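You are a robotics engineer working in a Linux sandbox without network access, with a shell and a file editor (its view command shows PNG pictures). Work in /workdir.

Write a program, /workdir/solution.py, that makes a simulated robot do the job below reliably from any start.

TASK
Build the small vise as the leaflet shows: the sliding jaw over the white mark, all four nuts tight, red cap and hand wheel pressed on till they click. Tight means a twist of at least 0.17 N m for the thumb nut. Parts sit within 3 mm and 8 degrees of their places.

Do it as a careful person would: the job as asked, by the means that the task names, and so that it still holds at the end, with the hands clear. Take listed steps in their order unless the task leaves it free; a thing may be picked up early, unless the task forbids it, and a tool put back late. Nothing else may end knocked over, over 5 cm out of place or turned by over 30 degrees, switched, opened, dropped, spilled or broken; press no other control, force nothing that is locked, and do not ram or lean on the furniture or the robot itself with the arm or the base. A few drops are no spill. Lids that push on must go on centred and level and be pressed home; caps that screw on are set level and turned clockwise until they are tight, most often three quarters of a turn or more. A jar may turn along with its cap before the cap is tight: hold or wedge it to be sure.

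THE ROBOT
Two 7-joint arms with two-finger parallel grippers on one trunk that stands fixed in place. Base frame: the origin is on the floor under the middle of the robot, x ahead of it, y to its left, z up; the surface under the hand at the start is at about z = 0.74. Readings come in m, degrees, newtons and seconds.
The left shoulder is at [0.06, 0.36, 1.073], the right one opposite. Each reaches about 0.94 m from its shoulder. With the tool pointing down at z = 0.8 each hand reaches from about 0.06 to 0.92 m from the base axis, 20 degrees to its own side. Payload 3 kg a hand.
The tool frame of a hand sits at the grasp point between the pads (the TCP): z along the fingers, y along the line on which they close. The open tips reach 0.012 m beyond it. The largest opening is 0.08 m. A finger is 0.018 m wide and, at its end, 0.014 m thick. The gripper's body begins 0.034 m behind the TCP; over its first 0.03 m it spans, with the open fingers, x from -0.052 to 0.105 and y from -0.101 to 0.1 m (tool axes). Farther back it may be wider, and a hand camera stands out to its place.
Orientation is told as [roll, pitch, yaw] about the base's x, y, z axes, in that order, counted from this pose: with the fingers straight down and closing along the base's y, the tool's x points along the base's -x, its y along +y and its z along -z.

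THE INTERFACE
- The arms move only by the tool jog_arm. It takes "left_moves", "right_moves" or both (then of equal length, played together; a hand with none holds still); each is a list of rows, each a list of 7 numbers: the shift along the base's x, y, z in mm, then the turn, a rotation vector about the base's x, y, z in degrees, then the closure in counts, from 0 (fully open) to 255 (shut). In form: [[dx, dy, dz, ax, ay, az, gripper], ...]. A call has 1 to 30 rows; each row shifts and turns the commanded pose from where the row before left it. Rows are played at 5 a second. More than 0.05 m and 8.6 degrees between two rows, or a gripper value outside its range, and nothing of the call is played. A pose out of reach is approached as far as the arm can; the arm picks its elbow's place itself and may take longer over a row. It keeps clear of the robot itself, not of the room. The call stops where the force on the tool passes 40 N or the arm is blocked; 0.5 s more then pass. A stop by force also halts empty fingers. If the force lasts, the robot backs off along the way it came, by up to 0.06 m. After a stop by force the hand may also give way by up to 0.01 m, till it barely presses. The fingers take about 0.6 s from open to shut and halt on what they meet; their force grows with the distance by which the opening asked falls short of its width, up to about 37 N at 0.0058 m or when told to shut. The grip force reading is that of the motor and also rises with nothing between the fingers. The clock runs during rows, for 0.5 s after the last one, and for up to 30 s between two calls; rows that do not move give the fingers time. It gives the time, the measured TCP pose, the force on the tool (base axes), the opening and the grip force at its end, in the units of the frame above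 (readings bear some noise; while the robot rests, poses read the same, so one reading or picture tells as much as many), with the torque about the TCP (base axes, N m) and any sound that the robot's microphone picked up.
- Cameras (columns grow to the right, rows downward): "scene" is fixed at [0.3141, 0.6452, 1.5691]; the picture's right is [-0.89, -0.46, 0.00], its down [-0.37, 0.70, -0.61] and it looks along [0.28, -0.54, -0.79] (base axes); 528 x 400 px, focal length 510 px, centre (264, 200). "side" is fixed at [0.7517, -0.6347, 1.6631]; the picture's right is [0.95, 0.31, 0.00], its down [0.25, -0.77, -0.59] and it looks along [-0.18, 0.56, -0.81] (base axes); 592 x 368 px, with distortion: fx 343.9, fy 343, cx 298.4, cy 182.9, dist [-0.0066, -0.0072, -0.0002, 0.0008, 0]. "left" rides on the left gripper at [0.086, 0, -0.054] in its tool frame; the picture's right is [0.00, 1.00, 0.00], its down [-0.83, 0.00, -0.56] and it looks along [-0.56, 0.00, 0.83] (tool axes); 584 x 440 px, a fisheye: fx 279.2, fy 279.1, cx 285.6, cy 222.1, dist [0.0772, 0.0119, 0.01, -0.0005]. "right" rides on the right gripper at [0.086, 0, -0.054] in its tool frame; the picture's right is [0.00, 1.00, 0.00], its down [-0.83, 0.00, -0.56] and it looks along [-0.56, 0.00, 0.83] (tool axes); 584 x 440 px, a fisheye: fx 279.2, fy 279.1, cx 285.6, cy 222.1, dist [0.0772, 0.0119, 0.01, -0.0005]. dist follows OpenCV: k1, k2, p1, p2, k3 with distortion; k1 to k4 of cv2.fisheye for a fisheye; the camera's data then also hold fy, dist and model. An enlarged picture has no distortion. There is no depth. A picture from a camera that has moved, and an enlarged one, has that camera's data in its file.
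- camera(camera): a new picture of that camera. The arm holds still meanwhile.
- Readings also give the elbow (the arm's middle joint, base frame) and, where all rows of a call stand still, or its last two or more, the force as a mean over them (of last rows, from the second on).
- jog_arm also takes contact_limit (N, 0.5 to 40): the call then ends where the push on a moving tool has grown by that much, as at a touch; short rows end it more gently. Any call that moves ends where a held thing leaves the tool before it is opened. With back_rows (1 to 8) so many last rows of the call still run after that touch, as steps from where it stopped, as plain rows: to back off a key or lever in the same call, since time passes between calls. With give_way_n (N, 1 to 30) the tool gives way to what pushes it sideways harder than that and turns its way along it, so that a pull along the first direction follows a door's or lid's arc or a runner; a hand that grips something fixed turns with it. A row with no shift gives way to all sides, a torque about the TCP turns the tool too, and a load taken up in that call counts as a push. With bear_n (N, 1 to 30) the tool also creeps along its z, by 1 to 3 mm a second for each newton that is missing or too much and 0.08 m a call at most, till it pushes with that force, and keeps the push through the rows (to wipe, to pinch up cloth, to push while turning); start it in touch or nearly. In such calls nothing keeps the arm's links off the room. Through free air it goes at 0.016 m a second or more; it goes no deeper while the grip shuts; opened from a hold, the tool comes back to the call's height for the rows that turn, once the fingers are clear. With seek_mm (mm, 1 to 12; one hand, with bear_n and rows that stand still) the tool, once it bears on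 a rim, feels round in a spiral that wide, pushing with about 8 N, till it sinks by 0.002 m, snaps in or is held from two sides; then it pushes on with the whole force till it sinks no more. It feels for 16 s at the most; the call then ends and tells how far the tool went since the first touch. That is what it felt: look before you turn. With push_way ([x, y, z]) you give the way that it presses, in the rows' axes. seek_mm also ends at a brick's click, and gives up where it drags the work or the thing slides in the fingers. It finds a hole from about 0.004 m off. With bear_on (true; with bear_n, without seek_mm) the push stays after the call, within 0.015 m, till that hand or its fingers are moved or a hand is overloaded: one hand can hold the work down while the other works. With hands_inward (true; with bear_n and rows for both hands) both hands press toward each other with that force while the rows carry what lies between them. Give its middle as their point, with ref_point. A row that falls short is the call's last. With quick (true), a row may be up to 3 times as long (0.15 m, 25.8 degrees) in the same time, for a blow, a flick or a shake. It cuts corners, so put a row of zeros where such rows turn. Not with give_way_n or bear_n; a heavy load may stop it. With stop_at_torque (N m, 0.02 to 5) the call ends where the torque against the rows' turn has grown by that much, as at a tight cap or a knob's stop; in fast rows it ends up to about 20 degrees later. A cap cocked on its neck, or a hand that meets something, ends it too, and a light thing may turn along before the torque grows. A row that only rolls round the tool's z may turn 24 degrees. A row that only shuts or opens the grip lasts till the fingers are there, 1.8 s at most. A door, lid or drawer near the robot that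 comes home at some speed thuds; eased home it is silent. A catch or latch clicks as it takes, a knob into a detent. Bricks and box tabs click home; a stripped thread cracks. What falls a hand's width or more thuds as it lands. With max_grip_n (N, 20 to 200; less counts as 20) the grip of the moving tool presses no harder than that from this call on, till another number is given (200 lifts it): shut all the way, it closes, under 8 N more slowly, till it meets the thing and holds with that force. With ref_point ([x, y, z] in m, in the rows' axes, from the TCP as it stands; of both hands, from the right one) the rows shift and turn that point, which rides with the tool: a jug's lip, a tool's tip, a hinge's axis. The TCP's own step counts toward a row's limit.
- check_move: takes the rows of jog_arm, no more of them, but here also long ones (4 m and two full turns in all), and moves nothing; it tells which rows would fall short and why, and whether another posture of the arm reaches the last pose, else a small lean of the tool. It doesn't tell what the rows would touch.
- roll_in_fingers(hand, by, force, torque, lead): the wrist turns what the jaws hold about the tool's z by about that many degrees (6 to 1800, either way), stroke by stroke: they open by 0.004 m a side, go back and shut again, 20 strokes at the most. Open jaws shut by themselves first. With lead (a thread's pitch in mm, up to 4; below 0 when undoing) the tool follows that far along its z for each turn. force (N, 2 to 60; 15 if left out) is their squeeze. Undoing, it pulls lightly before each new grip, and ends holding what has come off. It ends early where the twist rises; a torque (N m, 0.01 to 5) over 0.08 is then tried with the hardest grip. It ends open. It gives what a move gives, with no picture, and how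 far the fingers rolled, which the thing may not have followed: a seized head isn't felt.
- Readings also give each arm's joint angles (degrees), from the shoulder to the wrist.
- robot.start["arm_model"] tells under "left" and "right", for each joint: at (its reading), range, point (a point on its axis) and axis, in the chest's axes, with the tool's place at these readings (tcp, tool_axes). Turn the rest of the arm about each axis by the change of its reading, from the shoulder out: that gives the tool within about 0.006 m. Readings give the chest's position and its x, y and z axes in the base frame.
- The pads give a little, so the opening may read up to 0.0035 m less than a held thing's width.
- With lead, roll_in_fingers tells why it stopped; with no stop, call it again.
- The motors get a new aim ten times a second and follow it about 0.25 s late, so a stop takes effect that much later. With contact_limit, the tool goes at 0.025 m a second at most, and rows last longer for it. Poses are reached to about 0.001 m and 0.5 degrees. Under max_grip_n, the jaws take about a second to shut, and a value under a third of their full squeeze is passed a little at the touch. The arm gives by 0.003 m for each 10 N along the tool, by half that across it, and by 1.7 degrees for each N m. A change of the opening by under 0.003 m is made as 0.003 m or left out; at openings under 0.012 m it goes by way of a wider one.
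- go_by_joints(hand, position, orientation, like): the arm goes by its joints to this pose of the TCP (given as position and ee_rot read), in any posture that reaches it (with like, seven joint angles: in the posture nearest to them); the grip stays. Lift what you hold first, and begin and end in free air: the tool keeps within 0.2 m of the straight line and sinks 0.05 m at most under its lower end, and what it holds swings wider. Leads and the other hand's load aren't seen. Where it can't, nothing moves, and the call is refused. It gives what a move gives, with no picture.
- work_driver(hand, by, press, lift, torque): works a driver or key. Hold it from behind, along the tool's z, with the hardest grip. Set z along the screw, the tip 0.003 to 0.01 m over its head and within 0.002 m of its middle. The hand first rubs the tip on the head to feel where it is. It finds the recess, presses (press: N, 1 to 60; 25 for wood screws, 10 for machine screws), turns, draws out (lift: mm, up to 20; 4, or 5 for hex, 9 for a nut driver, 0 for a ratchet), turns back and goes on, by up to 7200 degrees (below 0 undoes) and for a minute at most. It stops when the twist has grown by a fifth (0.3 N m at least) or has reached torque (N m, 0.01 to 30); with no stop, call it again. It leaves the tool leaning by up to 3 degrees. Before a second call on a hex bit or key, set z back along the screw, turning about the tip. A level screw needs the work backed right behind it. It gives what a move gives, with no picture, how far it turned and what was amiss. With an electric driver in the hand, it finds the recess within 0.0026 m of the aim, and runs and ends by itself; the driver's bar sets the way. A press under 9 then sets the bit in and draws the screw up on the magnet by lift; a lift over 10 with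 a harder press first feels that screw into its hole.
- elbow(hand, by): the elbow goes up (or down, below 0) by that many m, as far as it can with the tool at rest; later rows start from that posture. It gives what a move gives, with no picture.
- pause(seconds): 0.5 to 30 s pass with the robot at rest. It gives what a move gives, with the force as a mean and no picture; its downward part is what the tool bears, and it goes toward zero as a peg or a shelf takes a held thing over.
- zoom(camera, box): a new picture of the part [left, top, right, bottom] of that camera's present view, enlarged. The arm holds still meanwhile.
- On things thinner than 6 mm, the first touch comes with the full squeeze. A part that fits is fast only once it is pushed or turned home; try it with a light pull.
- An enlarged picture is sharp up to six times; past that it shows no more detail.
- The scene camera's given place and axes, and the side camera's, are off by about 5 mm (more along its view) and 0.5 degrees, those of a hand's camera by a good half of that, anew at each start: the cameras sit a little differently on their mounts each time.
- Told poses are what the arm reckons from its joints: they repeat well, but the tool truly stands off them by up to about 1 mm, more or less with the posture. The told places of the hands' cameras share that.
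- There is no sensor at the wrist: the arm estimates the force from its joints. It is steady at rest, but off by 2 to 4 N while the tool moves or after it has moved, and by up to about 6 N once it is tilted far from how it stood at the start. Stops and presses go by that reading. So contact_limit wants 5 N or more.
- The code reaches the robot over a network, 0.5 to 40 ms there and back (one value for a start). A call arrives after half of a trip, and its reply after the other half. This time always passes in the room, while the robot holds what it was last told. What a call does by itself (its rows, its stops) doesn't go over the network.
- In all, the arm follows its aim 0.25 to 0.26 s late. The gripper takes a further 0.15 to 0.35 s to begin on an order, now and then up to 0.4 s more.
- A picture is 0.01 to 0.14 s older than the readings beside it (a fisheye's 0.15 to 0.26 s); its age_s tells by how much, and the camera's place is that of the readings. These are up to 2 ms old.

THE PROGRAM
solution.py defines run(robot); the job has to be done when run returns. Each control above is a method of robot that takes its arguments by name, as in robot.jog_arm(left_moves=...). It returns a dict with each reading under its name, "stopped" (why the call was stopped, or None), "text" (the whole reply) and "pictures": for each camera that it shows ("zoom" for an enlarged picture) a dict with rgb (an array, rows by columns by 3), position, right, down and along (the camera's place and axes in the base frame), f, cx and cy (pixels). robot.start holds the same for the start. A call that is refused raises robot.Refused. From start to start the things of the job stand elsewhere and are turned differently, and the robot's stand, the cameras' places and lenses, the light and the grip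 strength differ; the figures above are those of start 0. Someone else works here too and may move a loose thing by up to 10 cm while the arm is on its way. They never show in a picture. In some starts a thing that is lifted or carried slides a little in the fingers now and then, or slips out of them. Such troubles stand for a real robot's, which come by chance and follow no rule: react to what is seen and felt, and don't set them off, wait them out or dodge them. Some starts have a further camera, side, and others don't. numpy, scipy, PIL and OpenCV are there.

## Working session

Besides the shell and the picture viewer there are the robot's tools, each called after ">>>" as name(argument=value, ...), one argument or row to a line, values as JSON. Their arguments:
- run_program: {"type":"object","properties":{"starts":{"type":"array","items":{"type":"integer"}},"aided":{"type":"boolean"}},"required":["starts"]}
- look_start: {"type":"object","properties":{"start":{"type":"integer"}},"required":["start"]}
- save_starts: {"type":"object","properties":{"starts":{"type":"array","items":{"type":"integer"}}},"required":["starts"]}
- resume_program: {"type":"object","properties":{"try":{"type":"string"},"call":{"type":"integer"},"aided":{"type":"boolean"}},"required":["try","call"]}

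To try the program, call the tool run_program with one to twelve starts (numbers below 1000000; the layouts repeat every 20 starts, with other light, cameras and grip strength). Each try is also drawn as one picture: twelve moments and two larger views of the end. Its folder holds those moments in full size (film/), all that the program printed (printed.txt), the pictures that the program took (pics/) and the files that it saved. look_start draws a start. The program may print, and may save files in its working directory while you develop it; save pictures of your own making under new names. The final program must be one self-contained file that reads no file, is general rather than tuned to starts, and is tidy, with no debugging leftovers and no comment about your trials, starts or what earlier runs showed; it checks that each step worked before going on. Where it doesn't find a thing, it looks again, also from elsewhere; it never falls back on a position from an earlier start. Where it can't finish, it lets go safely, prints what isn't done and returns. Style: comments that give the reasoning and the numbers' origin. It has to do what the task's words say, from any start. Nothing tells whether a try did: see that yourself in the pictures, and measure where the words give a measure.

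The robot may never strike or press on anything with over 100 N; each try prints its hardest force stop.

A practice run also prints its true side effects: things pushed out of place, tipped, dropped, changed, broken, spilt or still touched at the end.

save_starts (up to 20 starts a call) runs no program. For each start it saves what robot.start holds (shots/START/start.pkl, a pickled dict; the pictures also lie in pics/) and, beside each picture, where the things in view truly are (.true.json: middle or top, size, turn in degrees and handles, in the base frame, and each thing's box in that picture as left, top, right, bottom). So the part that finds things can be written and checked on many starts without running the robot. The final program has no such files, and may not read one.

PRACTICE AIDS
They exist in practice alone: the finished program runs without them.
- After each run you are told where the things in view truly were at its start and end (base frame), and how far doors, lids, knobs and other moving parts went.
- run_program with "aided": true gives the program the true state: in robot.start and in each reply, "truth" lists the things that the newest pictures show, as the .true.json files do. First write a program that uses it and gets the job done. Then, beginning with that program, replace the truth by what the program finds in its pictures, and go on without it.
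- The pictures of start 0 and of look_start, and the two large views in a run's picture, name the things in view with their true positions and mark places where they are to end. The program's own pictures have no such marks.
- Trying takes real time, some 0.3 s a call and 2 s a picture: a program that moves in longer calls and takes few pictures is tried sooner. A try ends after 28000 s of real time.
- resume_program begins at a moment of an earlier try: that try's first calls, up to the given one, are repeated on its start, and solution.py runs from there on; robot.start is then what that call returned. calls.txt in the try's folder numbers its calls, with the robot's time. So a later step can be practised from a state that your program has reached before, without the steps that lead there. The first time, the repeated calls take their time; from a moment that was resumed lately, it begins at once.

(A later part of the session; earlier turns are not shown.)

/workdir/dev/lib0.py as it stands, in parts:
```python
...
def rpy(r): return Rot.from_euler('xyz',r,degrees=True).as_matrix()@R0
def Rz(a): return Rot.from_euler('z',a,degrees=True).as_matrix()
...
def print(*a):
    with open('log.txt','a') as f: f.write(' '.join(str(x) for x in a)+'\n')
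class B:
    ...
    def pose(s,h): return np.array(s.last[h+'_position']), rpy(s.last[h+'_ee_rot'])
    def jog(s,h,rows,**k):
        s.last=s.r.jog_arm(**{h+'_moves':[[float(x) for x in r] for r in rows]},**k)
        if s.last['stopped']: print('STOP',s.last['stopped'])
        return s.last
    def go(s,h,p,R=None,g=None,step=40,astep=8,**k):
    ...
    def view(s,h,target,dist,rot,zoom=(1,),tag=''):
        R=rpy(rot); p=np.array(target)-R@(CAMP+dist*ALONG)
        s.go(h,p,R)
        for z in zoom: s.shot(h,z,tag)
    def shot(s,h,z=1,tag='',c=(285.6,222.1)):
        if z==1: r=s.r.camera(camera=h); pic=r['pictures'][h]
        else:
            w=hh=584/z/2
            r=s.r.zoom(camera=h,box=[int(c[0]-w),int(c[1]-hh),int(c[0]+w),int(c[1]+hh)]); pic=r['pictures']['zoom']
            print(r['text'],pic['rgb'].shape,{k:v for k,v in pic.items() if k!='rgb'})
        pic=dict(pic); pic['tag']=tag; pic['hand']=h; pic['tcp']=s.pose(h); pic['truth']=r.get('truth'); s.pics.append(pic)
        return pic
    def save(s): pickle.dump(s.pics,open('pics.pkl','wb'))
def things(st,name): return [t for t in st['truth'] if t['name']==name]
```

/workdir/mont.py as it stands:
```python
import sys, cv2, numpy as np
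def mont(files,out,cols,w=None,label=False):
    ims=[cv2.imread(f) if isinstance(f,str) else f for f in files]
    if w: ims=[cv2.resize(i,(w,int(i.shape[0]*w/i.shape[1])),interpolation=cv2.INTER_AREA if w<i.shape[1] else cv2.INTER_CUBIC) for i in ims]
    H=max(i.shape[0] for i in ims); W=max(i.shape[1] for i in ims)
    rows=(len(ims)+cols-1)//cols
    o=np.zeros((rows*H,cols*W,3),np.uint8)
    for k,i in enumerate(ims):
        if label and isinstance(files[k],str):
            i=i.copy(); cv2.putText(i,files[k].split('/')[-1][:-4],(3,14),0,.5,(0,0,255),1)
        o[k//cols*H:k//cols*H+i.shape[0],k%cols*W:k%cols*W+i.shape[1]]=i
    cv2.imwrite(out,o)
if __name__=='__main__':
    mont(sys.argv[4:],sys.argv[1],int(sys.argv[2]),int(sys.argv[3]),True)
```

View /workdir/pics/a.png

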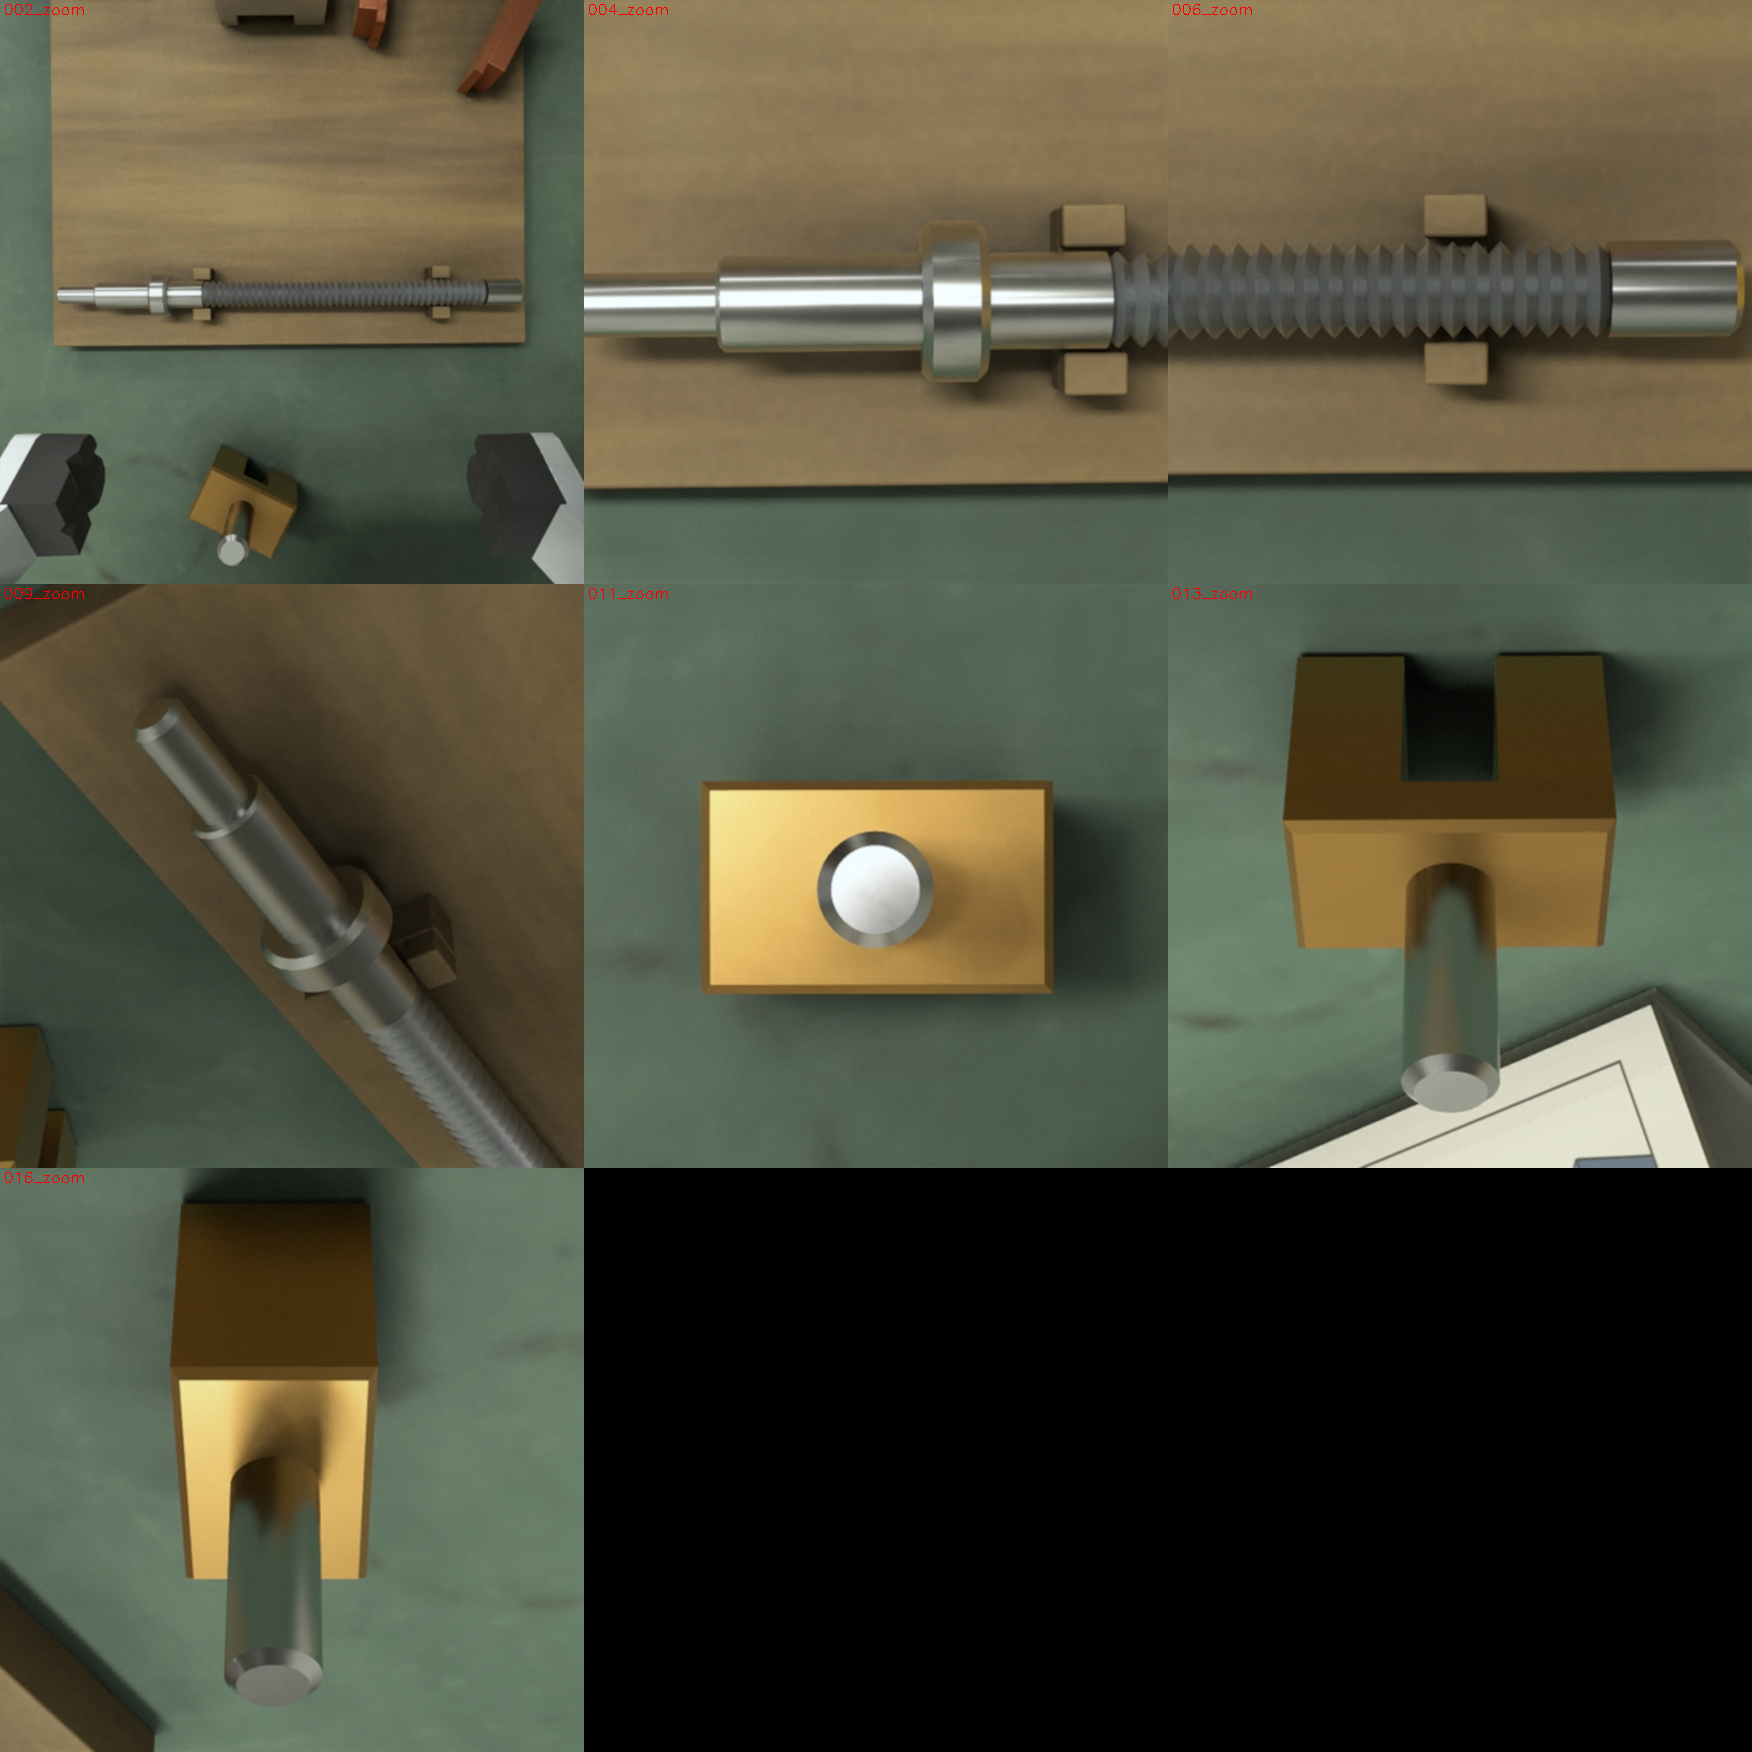

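View /workdir/pics/b.png

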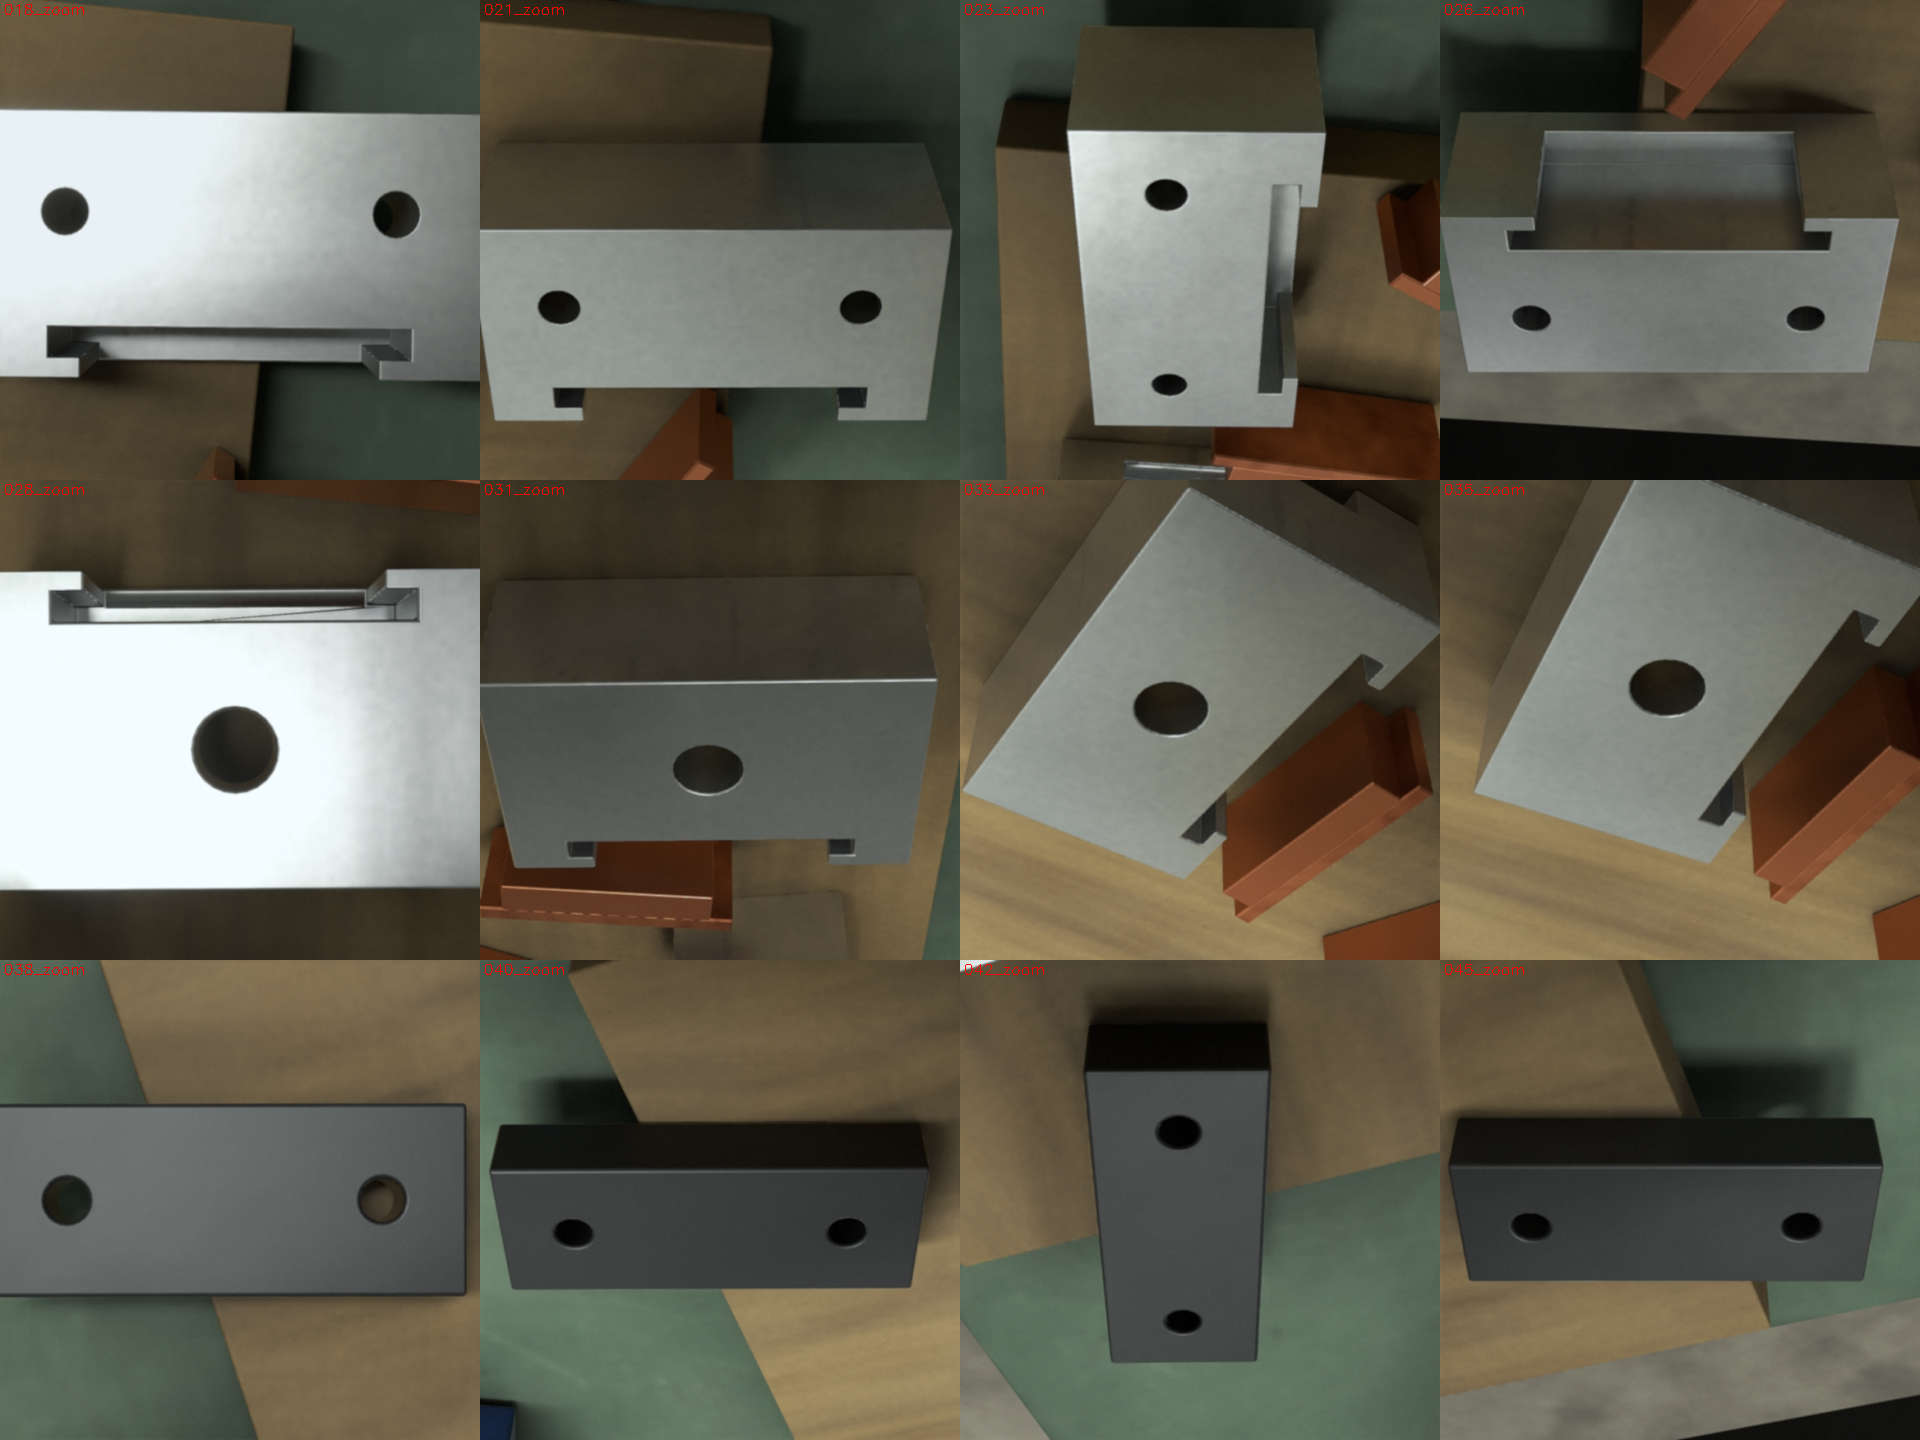

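View /workdir/pics/c.png

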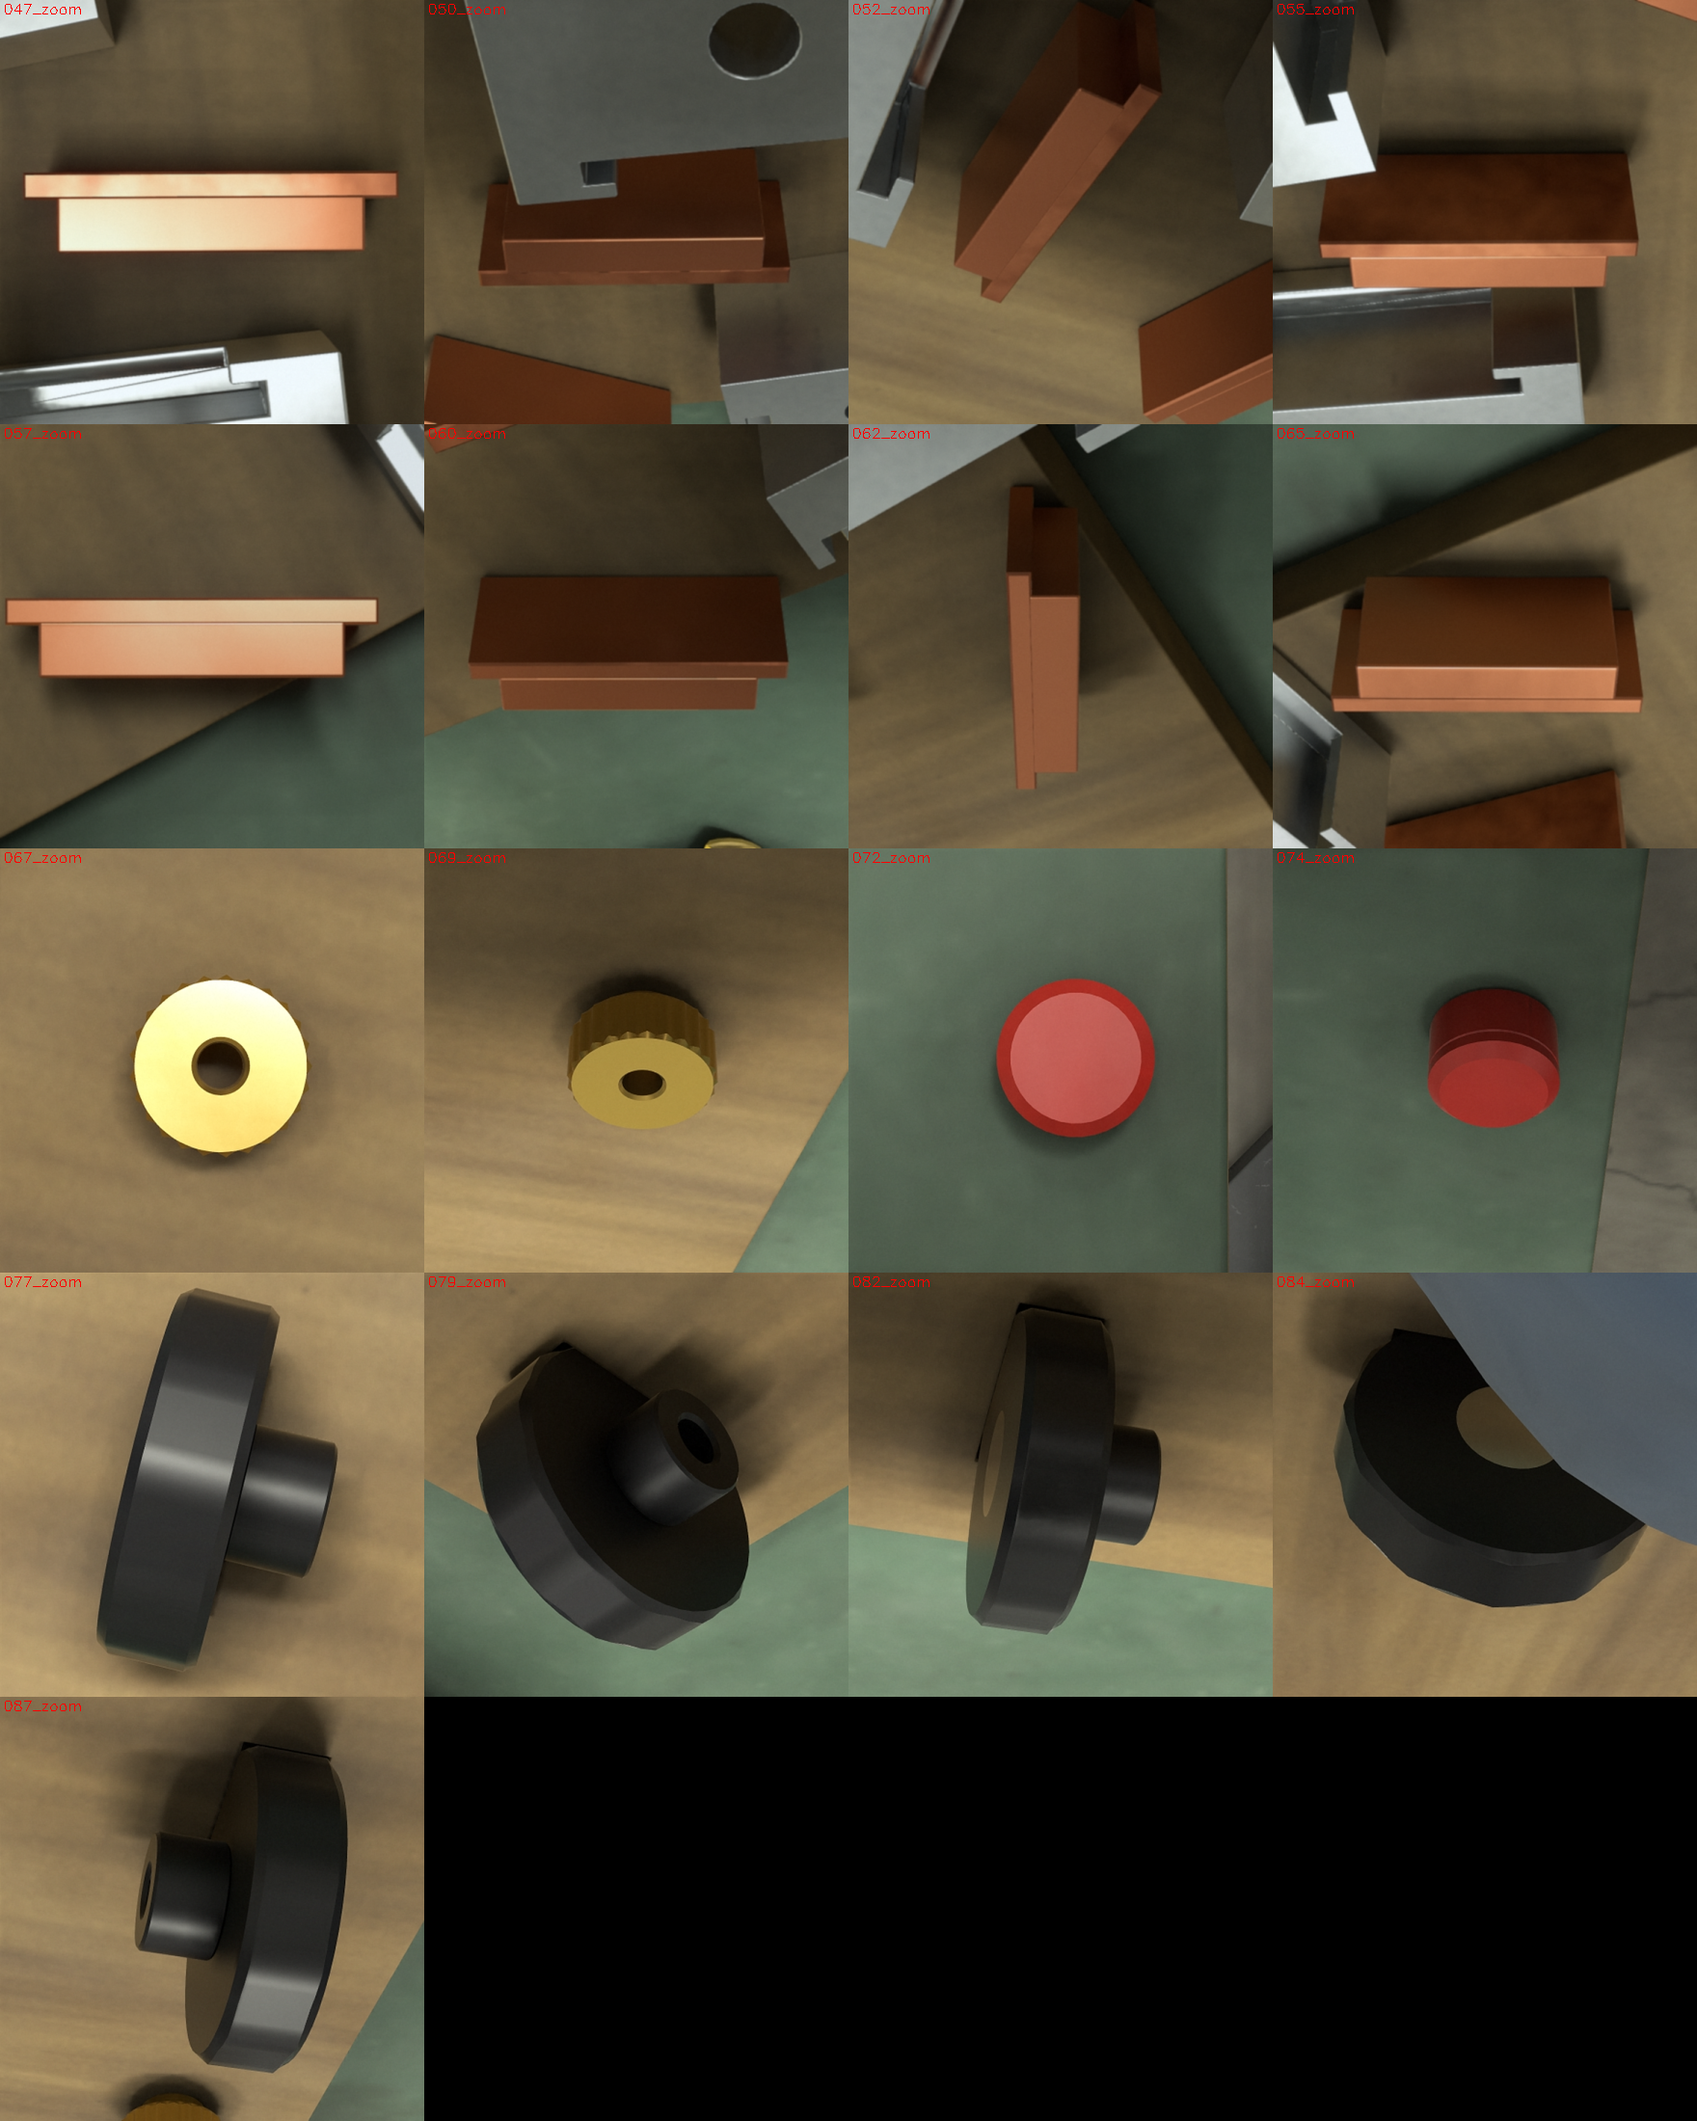

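```bash
cd /workdir; cat > solution.py <<'E'
import sys; sys.path.insert(0,'/workdir/dev')
from lib0 import *
def run(robot):
    b=B(robot)
    p=np.array([0.45,0.12,1.12])
    b.go('left',p,rpy([0,0,0]))
    # right camera looks level along +y
    def side(t,d,z,tag):
        b.view('right',t,d,[0,-56,90],(),tag); b.last=robot.pause(seconds=.6)
        for zz in z: b.shot('right',zz,tag)
        b.pics[-1]['other']=(b.pose('left'),b.last['left_finger_gap'])
    side(p+[0,0,.06],0.36,(2,),'h')
    b.go('left',p,rpy([0,0,-90]))
    side(p+[0,0,.06],0.36,(2,),'h')
    side(p+[0,0,.01],0.25,(4,),'h')
    b.go('left',p,rpy([0,0,-90]),g=180); b.last=robot.pause(seconds=1)
    side(p+[0,0,.01],0.25,(6,),'h')
    b.go('left',p,rpy([0,0,-45]),g=0)
    side(p+[0,0,.01],0.25,(4,),'h')
    b.go('left',p,rpy([0,0,0]),g=0)
    side(p+[0,0,.01],0.25,(5,),'h')
    b.go('right',[0.45,-0.25,1.05],rpy([0,0,0]))
    for t in things(robot.start,'thumb nut'):
        if t['tilt']>20:
            b.view('right',t['centre'],0.17,[0,34,0],(6,),'nut')
            b.view('right',t['centre'],0.19,[0,-10,90],(6,),'nut')
    b.save()
E
```

```text
(no output)
```

>>> run_program(
  starts=[8],
  aided=true,
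)

```text
start 8: the program ran to its end; ended at 39 s after 33 calls; force stops 0; side effects: none; picture: runs/006_start8/film.png
truly, at the start (base frame, m): blue vise bed middle [0.537, -0.119, 0.779], turned 6.0 degrees; vise spindle middle [0.577, 0.106, 0.77], turned 177.0 degrees; bronze saddle middle [0.519, 0.03, 0.789], turned -22.0 degrees; fixed jaw middle [0.334, 0.22, 0.764], turned -26.0 degrees; sliding jaw middle [0.409, 0.088, 0.771], turned 98.0 degrees; spindle keep middle [0.635, 0.065, 0.747], turned -26.0 degrees; copper jaw face middle [0.482, 0.209, 0.768], turned 0.0 degrees; copper jaw face middle [0.33, 0.023, 0.746], turned 130.0 degrees; thumb nut middle [0.442, -0.48, 0.763], turned 145.0 degrees; thumb nut middle [0.357, -0.492, 0.747], turned 116.0 degrees; thumb nut middle [0.369, -0.39, 0.75], turned -158.0 degrees; thumb nut middle [0.479, -0.559, 0.747], turned -22.0 degrees; retaining cap middle [0.542, -0.405, 0.763], turned -141.0 degrees; hand wheel middle [0.577, -0.487, 0.774], turned -81.0 degrees; jaw board middle [0.477, 0.111, 0.754], turned -93.0 degrees; fittings board middle [0.502, -0.437, 0.748], turned -97.0 degrees
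truly, at the end (base frame, m): blue vise bed middle [0.537, -0.119, 0.779], turned 6.0 degrees; vise spindle middle [0.577, 0.106, 0.77], turned 177.0 degrees; bronze saddle middle [0.519, 0.03, 0.789], turned -22.0 degrees; fixed jaw middle [0.334, 0.22, 0.764], turned -26.0 degrees; sliding jaw middle [0.409, 0.088, 0.771], turned 98.0 degrees; spindle keep middle [0.635, 0.065, 0.747], turned -26.0 degrees; copper jaw face middle [0.482, 0.209, 0.768], turned 0.0 degrees; copper jaw face middle [0.33, 0.023, 0.746], turned 130.0 degrees; thumb nut middle [0.442, -0.48, 0.763], turned 145.0 degrees; thumb nut middle [0.357, -0.492, 0.747], turned 116.0 degrees; thumb nut middle [0.369, -0.39, 0.75], turned -158.0 degrees; thumb nut middle [0.479, -0.559, 0.747], turned -22.0 degrees; retaining cap middle [0.542, -0.405, 0.763], turned -141.0 degrees; hand wheel middle [0.577, -0.487, 0.774], turned -81.0 degrees; blue work t-shirt middle [0.527, -0.71, 0.791], its own corners (two of the hem, then the upper outer ends) [[0.441, -0.685, 0.742], [0.465, -0.684, 0.741], [0.445, -0.743, 0.764], [0.438, -0.715, 0.741]], the middle of its top edge [0.563, -0.734, 0.837], 11% lying open; fittings board middle [0.502, -0.437, 0.748], turned -97.0 degrees
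```

```bash
cd /workdir; R=$(ls -d runs/* | tail -1); grep  -E "^go|STOP" $R/log.txt | cut -c1-150; F=($(ls $R/pics/*zoom.png)); echo ${#F[@]}; python3 mont.py pics/a.png 3 0 ${F[@]:0:6}; python3 mont.py pics/b.png 4 300 ${F[@]:6:12}
```

```text
go left [0.45 0.12 1.12] err mm [ 0.1  0.1 -0.7] deg [-0.1 -0.1  0.1] [24.7, -17.7, 6.3, 130.4, 2.1, 67.1, 29.9]
go right [ 0.45   -0.1472  1.22  ] err mm [-1.3  0.2  1.1] deg [-0.2   0.11 -0.03] [30.2, -31.3, -16.3, 138.4, 51.1, 64.7, -95.0]
go left [0.45 0.12 1.12] err mm [ 0.4 -0.5  0.2] deg [ 0.1  0.1 -0.1] [34.9, -17.3, -3.0, 129.9, -1.0, 67.5, -57.7]
go right [ 0.45   -0.1472  1.22  ] err mm [-0.2 -0.  -0.3] deg [ 0.1  -0.28 -0.11] [30.3, -31.3, -16.4, 138.6, 51.5, 64.3, -95.6]
go right [ 0.45   -0.0372  1.1704] err mm [0.2 0.2 0.2] deg [ 0.   -0.22 -0.13] [37.8, -21.6, -8.6, 138.2, 63.3, 50.2, -98.7]
go left [0.45 0.12 1.12] err mm [-0.2  0.4  0.2] deg [-0.   0.1  0.1] [34.9, -17.5, -3.0, 130.1, -1.0, 67.5, -57.5]
go right [ 0.45   -0.0372  1.1704] err mm [0.3 0.1 0.2] deg [ 0.1  -0.22 -0.13] [37.7, -21.7, -8.6, 138.3, 63.3, 50.2, -98.7]
go left [0.45 0.12 1.12] err mm [-0.1 -0.6  0. ] deg [ 0.35 -0.21 -0.  ] [28.9, -17.5, 2.7, 130.1, 0.5, 67.3, -13.7]
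go right [ 0.45   -0.0372  1.1704] err mm [ 0.3 -0.   0.1] deg [ 0.   -0.22 -0.13] [37.7, -21.7, -8.6, 138.3, 63.3, 50.2, -98.7]
go left [0.45 0.12 1.12] err mm [ 0.   0.3 -0.4] deg [-0.1  0.1  0.2] [22.8, -17.7, 7.9, 130.2, 2.8, 67.3, 29.6]
go right [ 0.45   -0.0372  1.1704] err mm [-0.7 -0.3 -0.2] deg [ 0.3   0.44 -0.14] [37.7, -21.6, -8.8, 138.3, 63.5, 50.7, -98.5]
go right [ 0.45 -0.25  1.05] err mm [-0.8  0.4  0.1] deg [ 0.3 -0.1  0.1] [-4.8, -25.1, 19.6, 146.3, 10.0, 57.8, 7.7]
go right [ 0.4096 -0.39    0.8271] err mm [-0.4 -0.1  0.5] deg [0.25 0.3  0.23] [-14.0, 14.1, 9.7, 140.8, -5.2, 59.7, -0.2]
go right [ 0.369  -0.4283  0.848 ] err mm [ 0.3  0.  -0. ] deg [ 0.1  -0.3  -0.05] [-11.5, -7.5, -1.0, 168.5, 25.9, 22.9, -126.7]
go right [ 0.5196 -0.559   0.8241] err mm [0.3 0.4 0.2] deg [ 0.17  0.1  -0.31] [-14.7, 31.9, -5.3, 110.7, -8.5, 70.2, -14.5]
go right [ 0.479  -0.5973  0.845 ] err mm [ 0.4 -1.3  0.1] deg [ 0.1  -0.49  0.31] [-46.1, 15.0, 14.4, 137.3, 9.3, 33.5, -130.3]
10
```

View /workdir/pics/a.png

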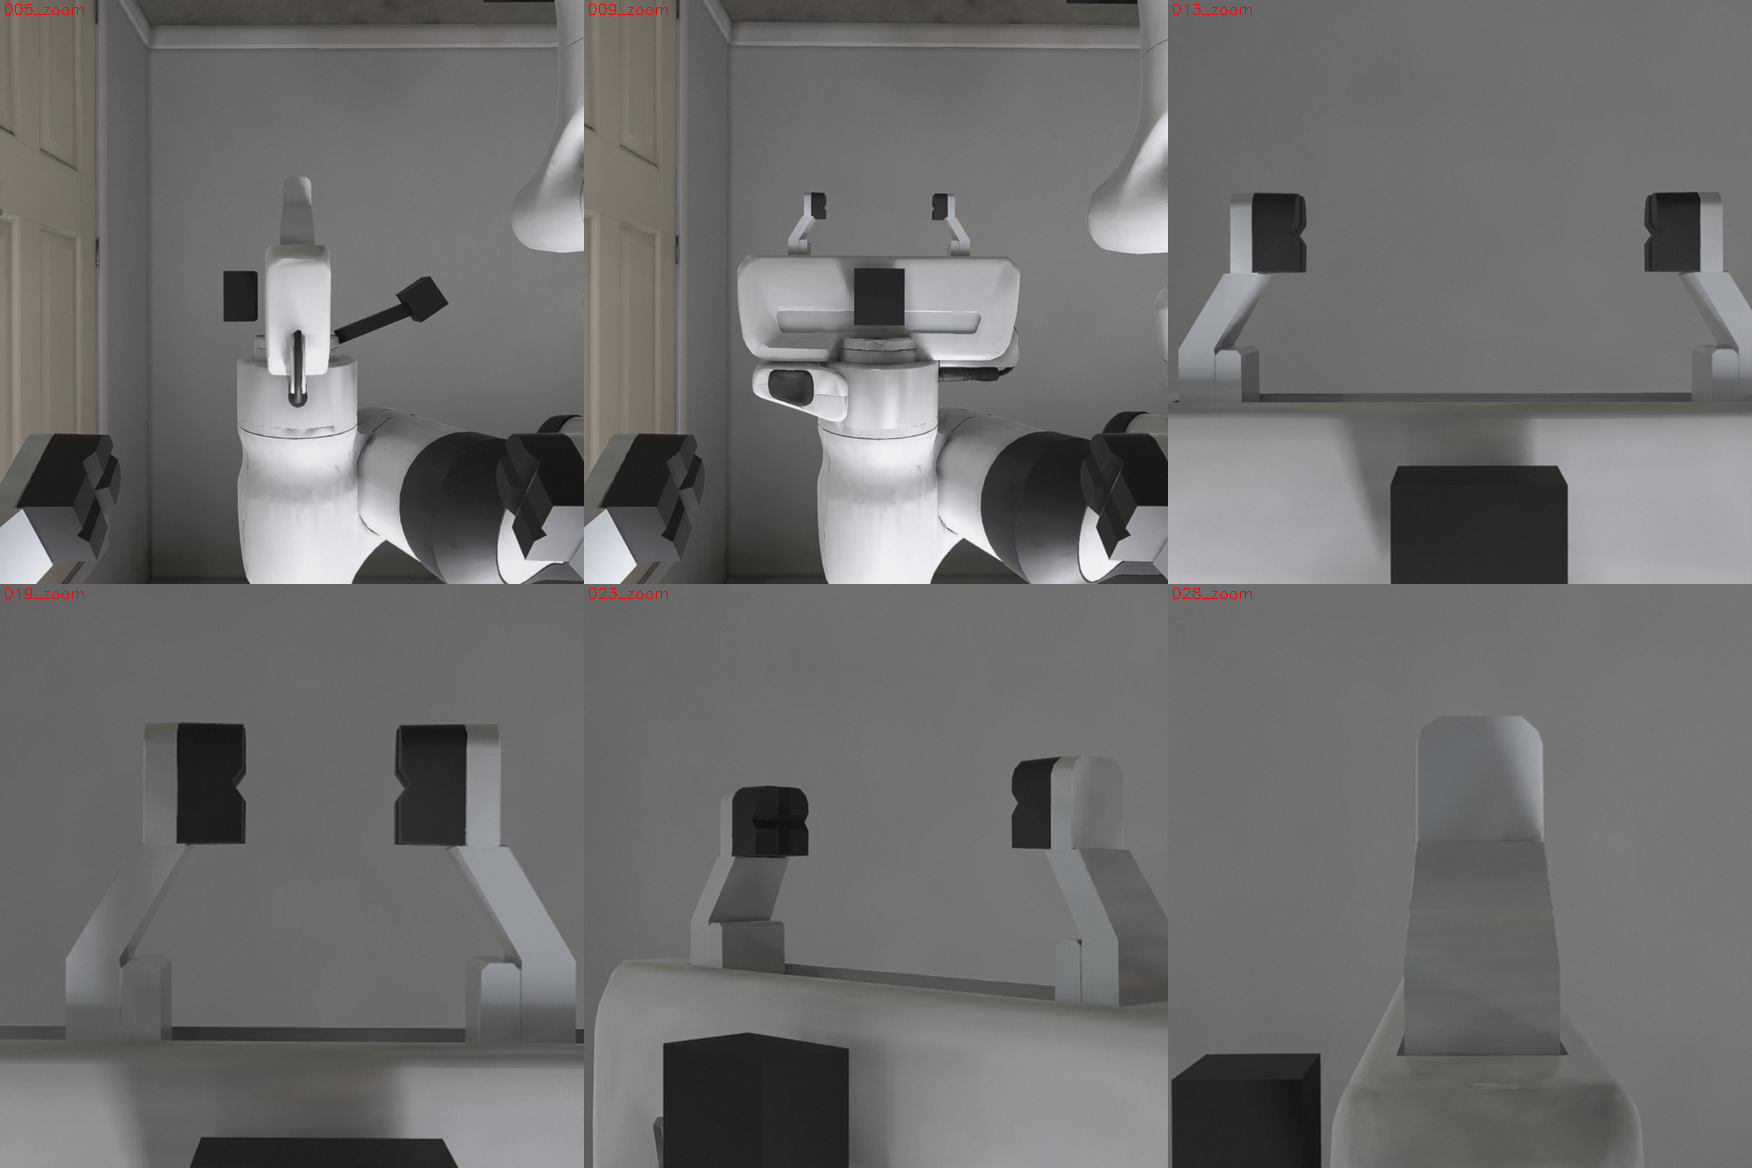

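View /workdir/pics/b.png

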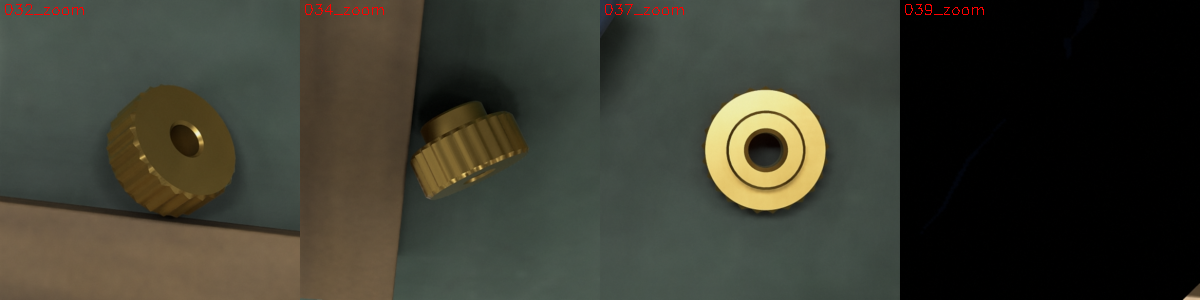

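```bash
cd /workdir
cat > solution.py <<'E'
import sys; sys.path.insert(0,'/workdir/dev')
from lib0 import *
def run(robot):
    b=B(robot); h='left'
    t=things(robot.start,'blue vise bed')[0]
    c=np.array(t['centre']); y=t['yaw']
    def st(tag):
        r=b.last=robot.pause(seconds=1)
        print(tag,r[h+'_position'],r[h+'_ee_rot'],r[h+'_wrist_force'],r[h+'_wrist_torque'],r[h+'_finger_gap'],r[h+'_grasp_force'],things(r,'blue vise bed'))
    p=c+Rz(y)@[0.01,0.0325,0]; p[2]=0.776
    b.go(h,p+[0,0,.1],rpy([0,0,y]),g=130); st('above')
    b.go(h,p+[0,0,.0],rpy([0,0,y]),step=15); st('at')
    r=b.jog(h,[[0,0,0,0,0,0,255]]); b.g[h]=255; print(r['text']); st('grip')
    b.go(h,p+[0,0,.01],rpy([0,0,y]),step=3); st('lift')
    b.shot(h,2)
    b.go(h,p+[0,0,.03],rpy([0,0,y]),step=3); st('lift')
    robot.camera(camera='scene')
    c2=c+[0.06,-0.03,0]; y2=-120
    p=c2+Rz(y2)@[0.01,0.0325,0]; p[2]=0.776
    b.go(h,p+[0,0,.03],rpy([0,0,y2]),step=10,astep=4); st('moved')
    b.go(h,p,rpy([0,0,y2]),step=3); st('down')
    b.go(h,p+[0.01,0,0],rpy([0,0,y2]),step=2); st('drag')
    b.jog(h,[[0,0,0,0,0,0,130]]); b.g[h]=130
    b.go(h,p+[0,0,.1],rpy([0,0,y2]),step=10); st('up')
    for yy in (0,):
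        b.view(h,c2,0.22,[0,-15,y2+90],(2.5,))
    b.save()
E
```

```text
(no output)
```

>>> run_program(
  starts=[11],
  aided=true,
)

```text
start 11: the program ran to its end; ended at 40 s after 23 calls; force stops 2, the hardest at 45 N; side effects: none; picture: runs/007_start11/film.png
truly, at the start (base frame, m): blue vise bed middle [0.505, 0.042, 0.779], turned -25.0 degrees; vise spindle middle [0.534, 0.309, 0.77], turned -180.0 degrees; bronze saddle middle [0.633, 0.287, 0.773], turned -26.0 degrees; fixed jaw middle [0.349, 0.415, 0.771], turned 6.0 degrees; sliding jaw middle [0.364, 0.301, 0.771], turned -90.0 degrees; spindle keep middle [0.363, 0.201, 0.763], turned 162.0 degrees; copper jaw face middle [0.387, 0.348, 0.768], turned -96.0 degrees; copper jaw face middle [0.414, 0.409, 0.768], turned 62.0 degrees; thumb nut middle [0.508, -0.197, 0.763], turned 32.0 degrees; thumb nut middle [0.441, -0.237, 0.763], turned 168.0 degrees; thumb nut middle [0.375, -0.29, 0.763], turned 109.0 degrees; thumb nut middle [0.484, -0.291, 0.763], turned 11.0 degrees; retaining cap middle [0.313, -0.216, 0.747], turned 14.0 degrees; hand wheel middle [0.579, -0.303, 0.774], turned -90.0 degrees; fittings board middle [0.511, -0.244, 0.748], turned -104.0 degrees; jaw board middle [0.434, 0.308, 0.754], turned -90.0 degrees
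truly, at the end (base frame, m): blue vise bed middle [0.505, 0.047, 0.779], turned -26.0 degrees; vise spindle middle [0.534, 0.309, 0.77], turned -180.0 degrees; bronze saddle middle [0.633, 0.287, 0.773], turned -26.0 degrees; fixed jaw middle [0.349, 0.415, 0.771], turned 6.0 degrees; sliding jaw middle [0.364, 0.301, 0.771], turned -90.0 degrees; spindle keep middle [0.363, 0.201, 0.763], turned 162.0 degrees; copper jaw face middle [0.387, 0.348, 0.768], turned -96.0 degrees; copper jaw face middle [0.414, 0.409, 0.768], turned 62.0 degrees; thumb nut middle [0.508, -0.197, 0.763], turned 32.0 degrees; thumb nut middle [0.441, -0.237, 0.763], turned 168.0 degrees; thumb nut middle [0.375, -0.29, 0.763], turned 109.0 degrees; thumb nut middle [0.484, -0.291, 0.763], turned 11.0 degrees; retaining cap middle [0.313, -0.216, 0.747], turned 14.0 degrees; hand wheel middle [0.579, -0.303, 0.774], turned -90.0 degrees; jaw board middle [0.434, 0.308, 0.754], turned -90.0 degrees; fittings board middle [0.511, -0.244, 0.748], turned -104.0 degrees
```

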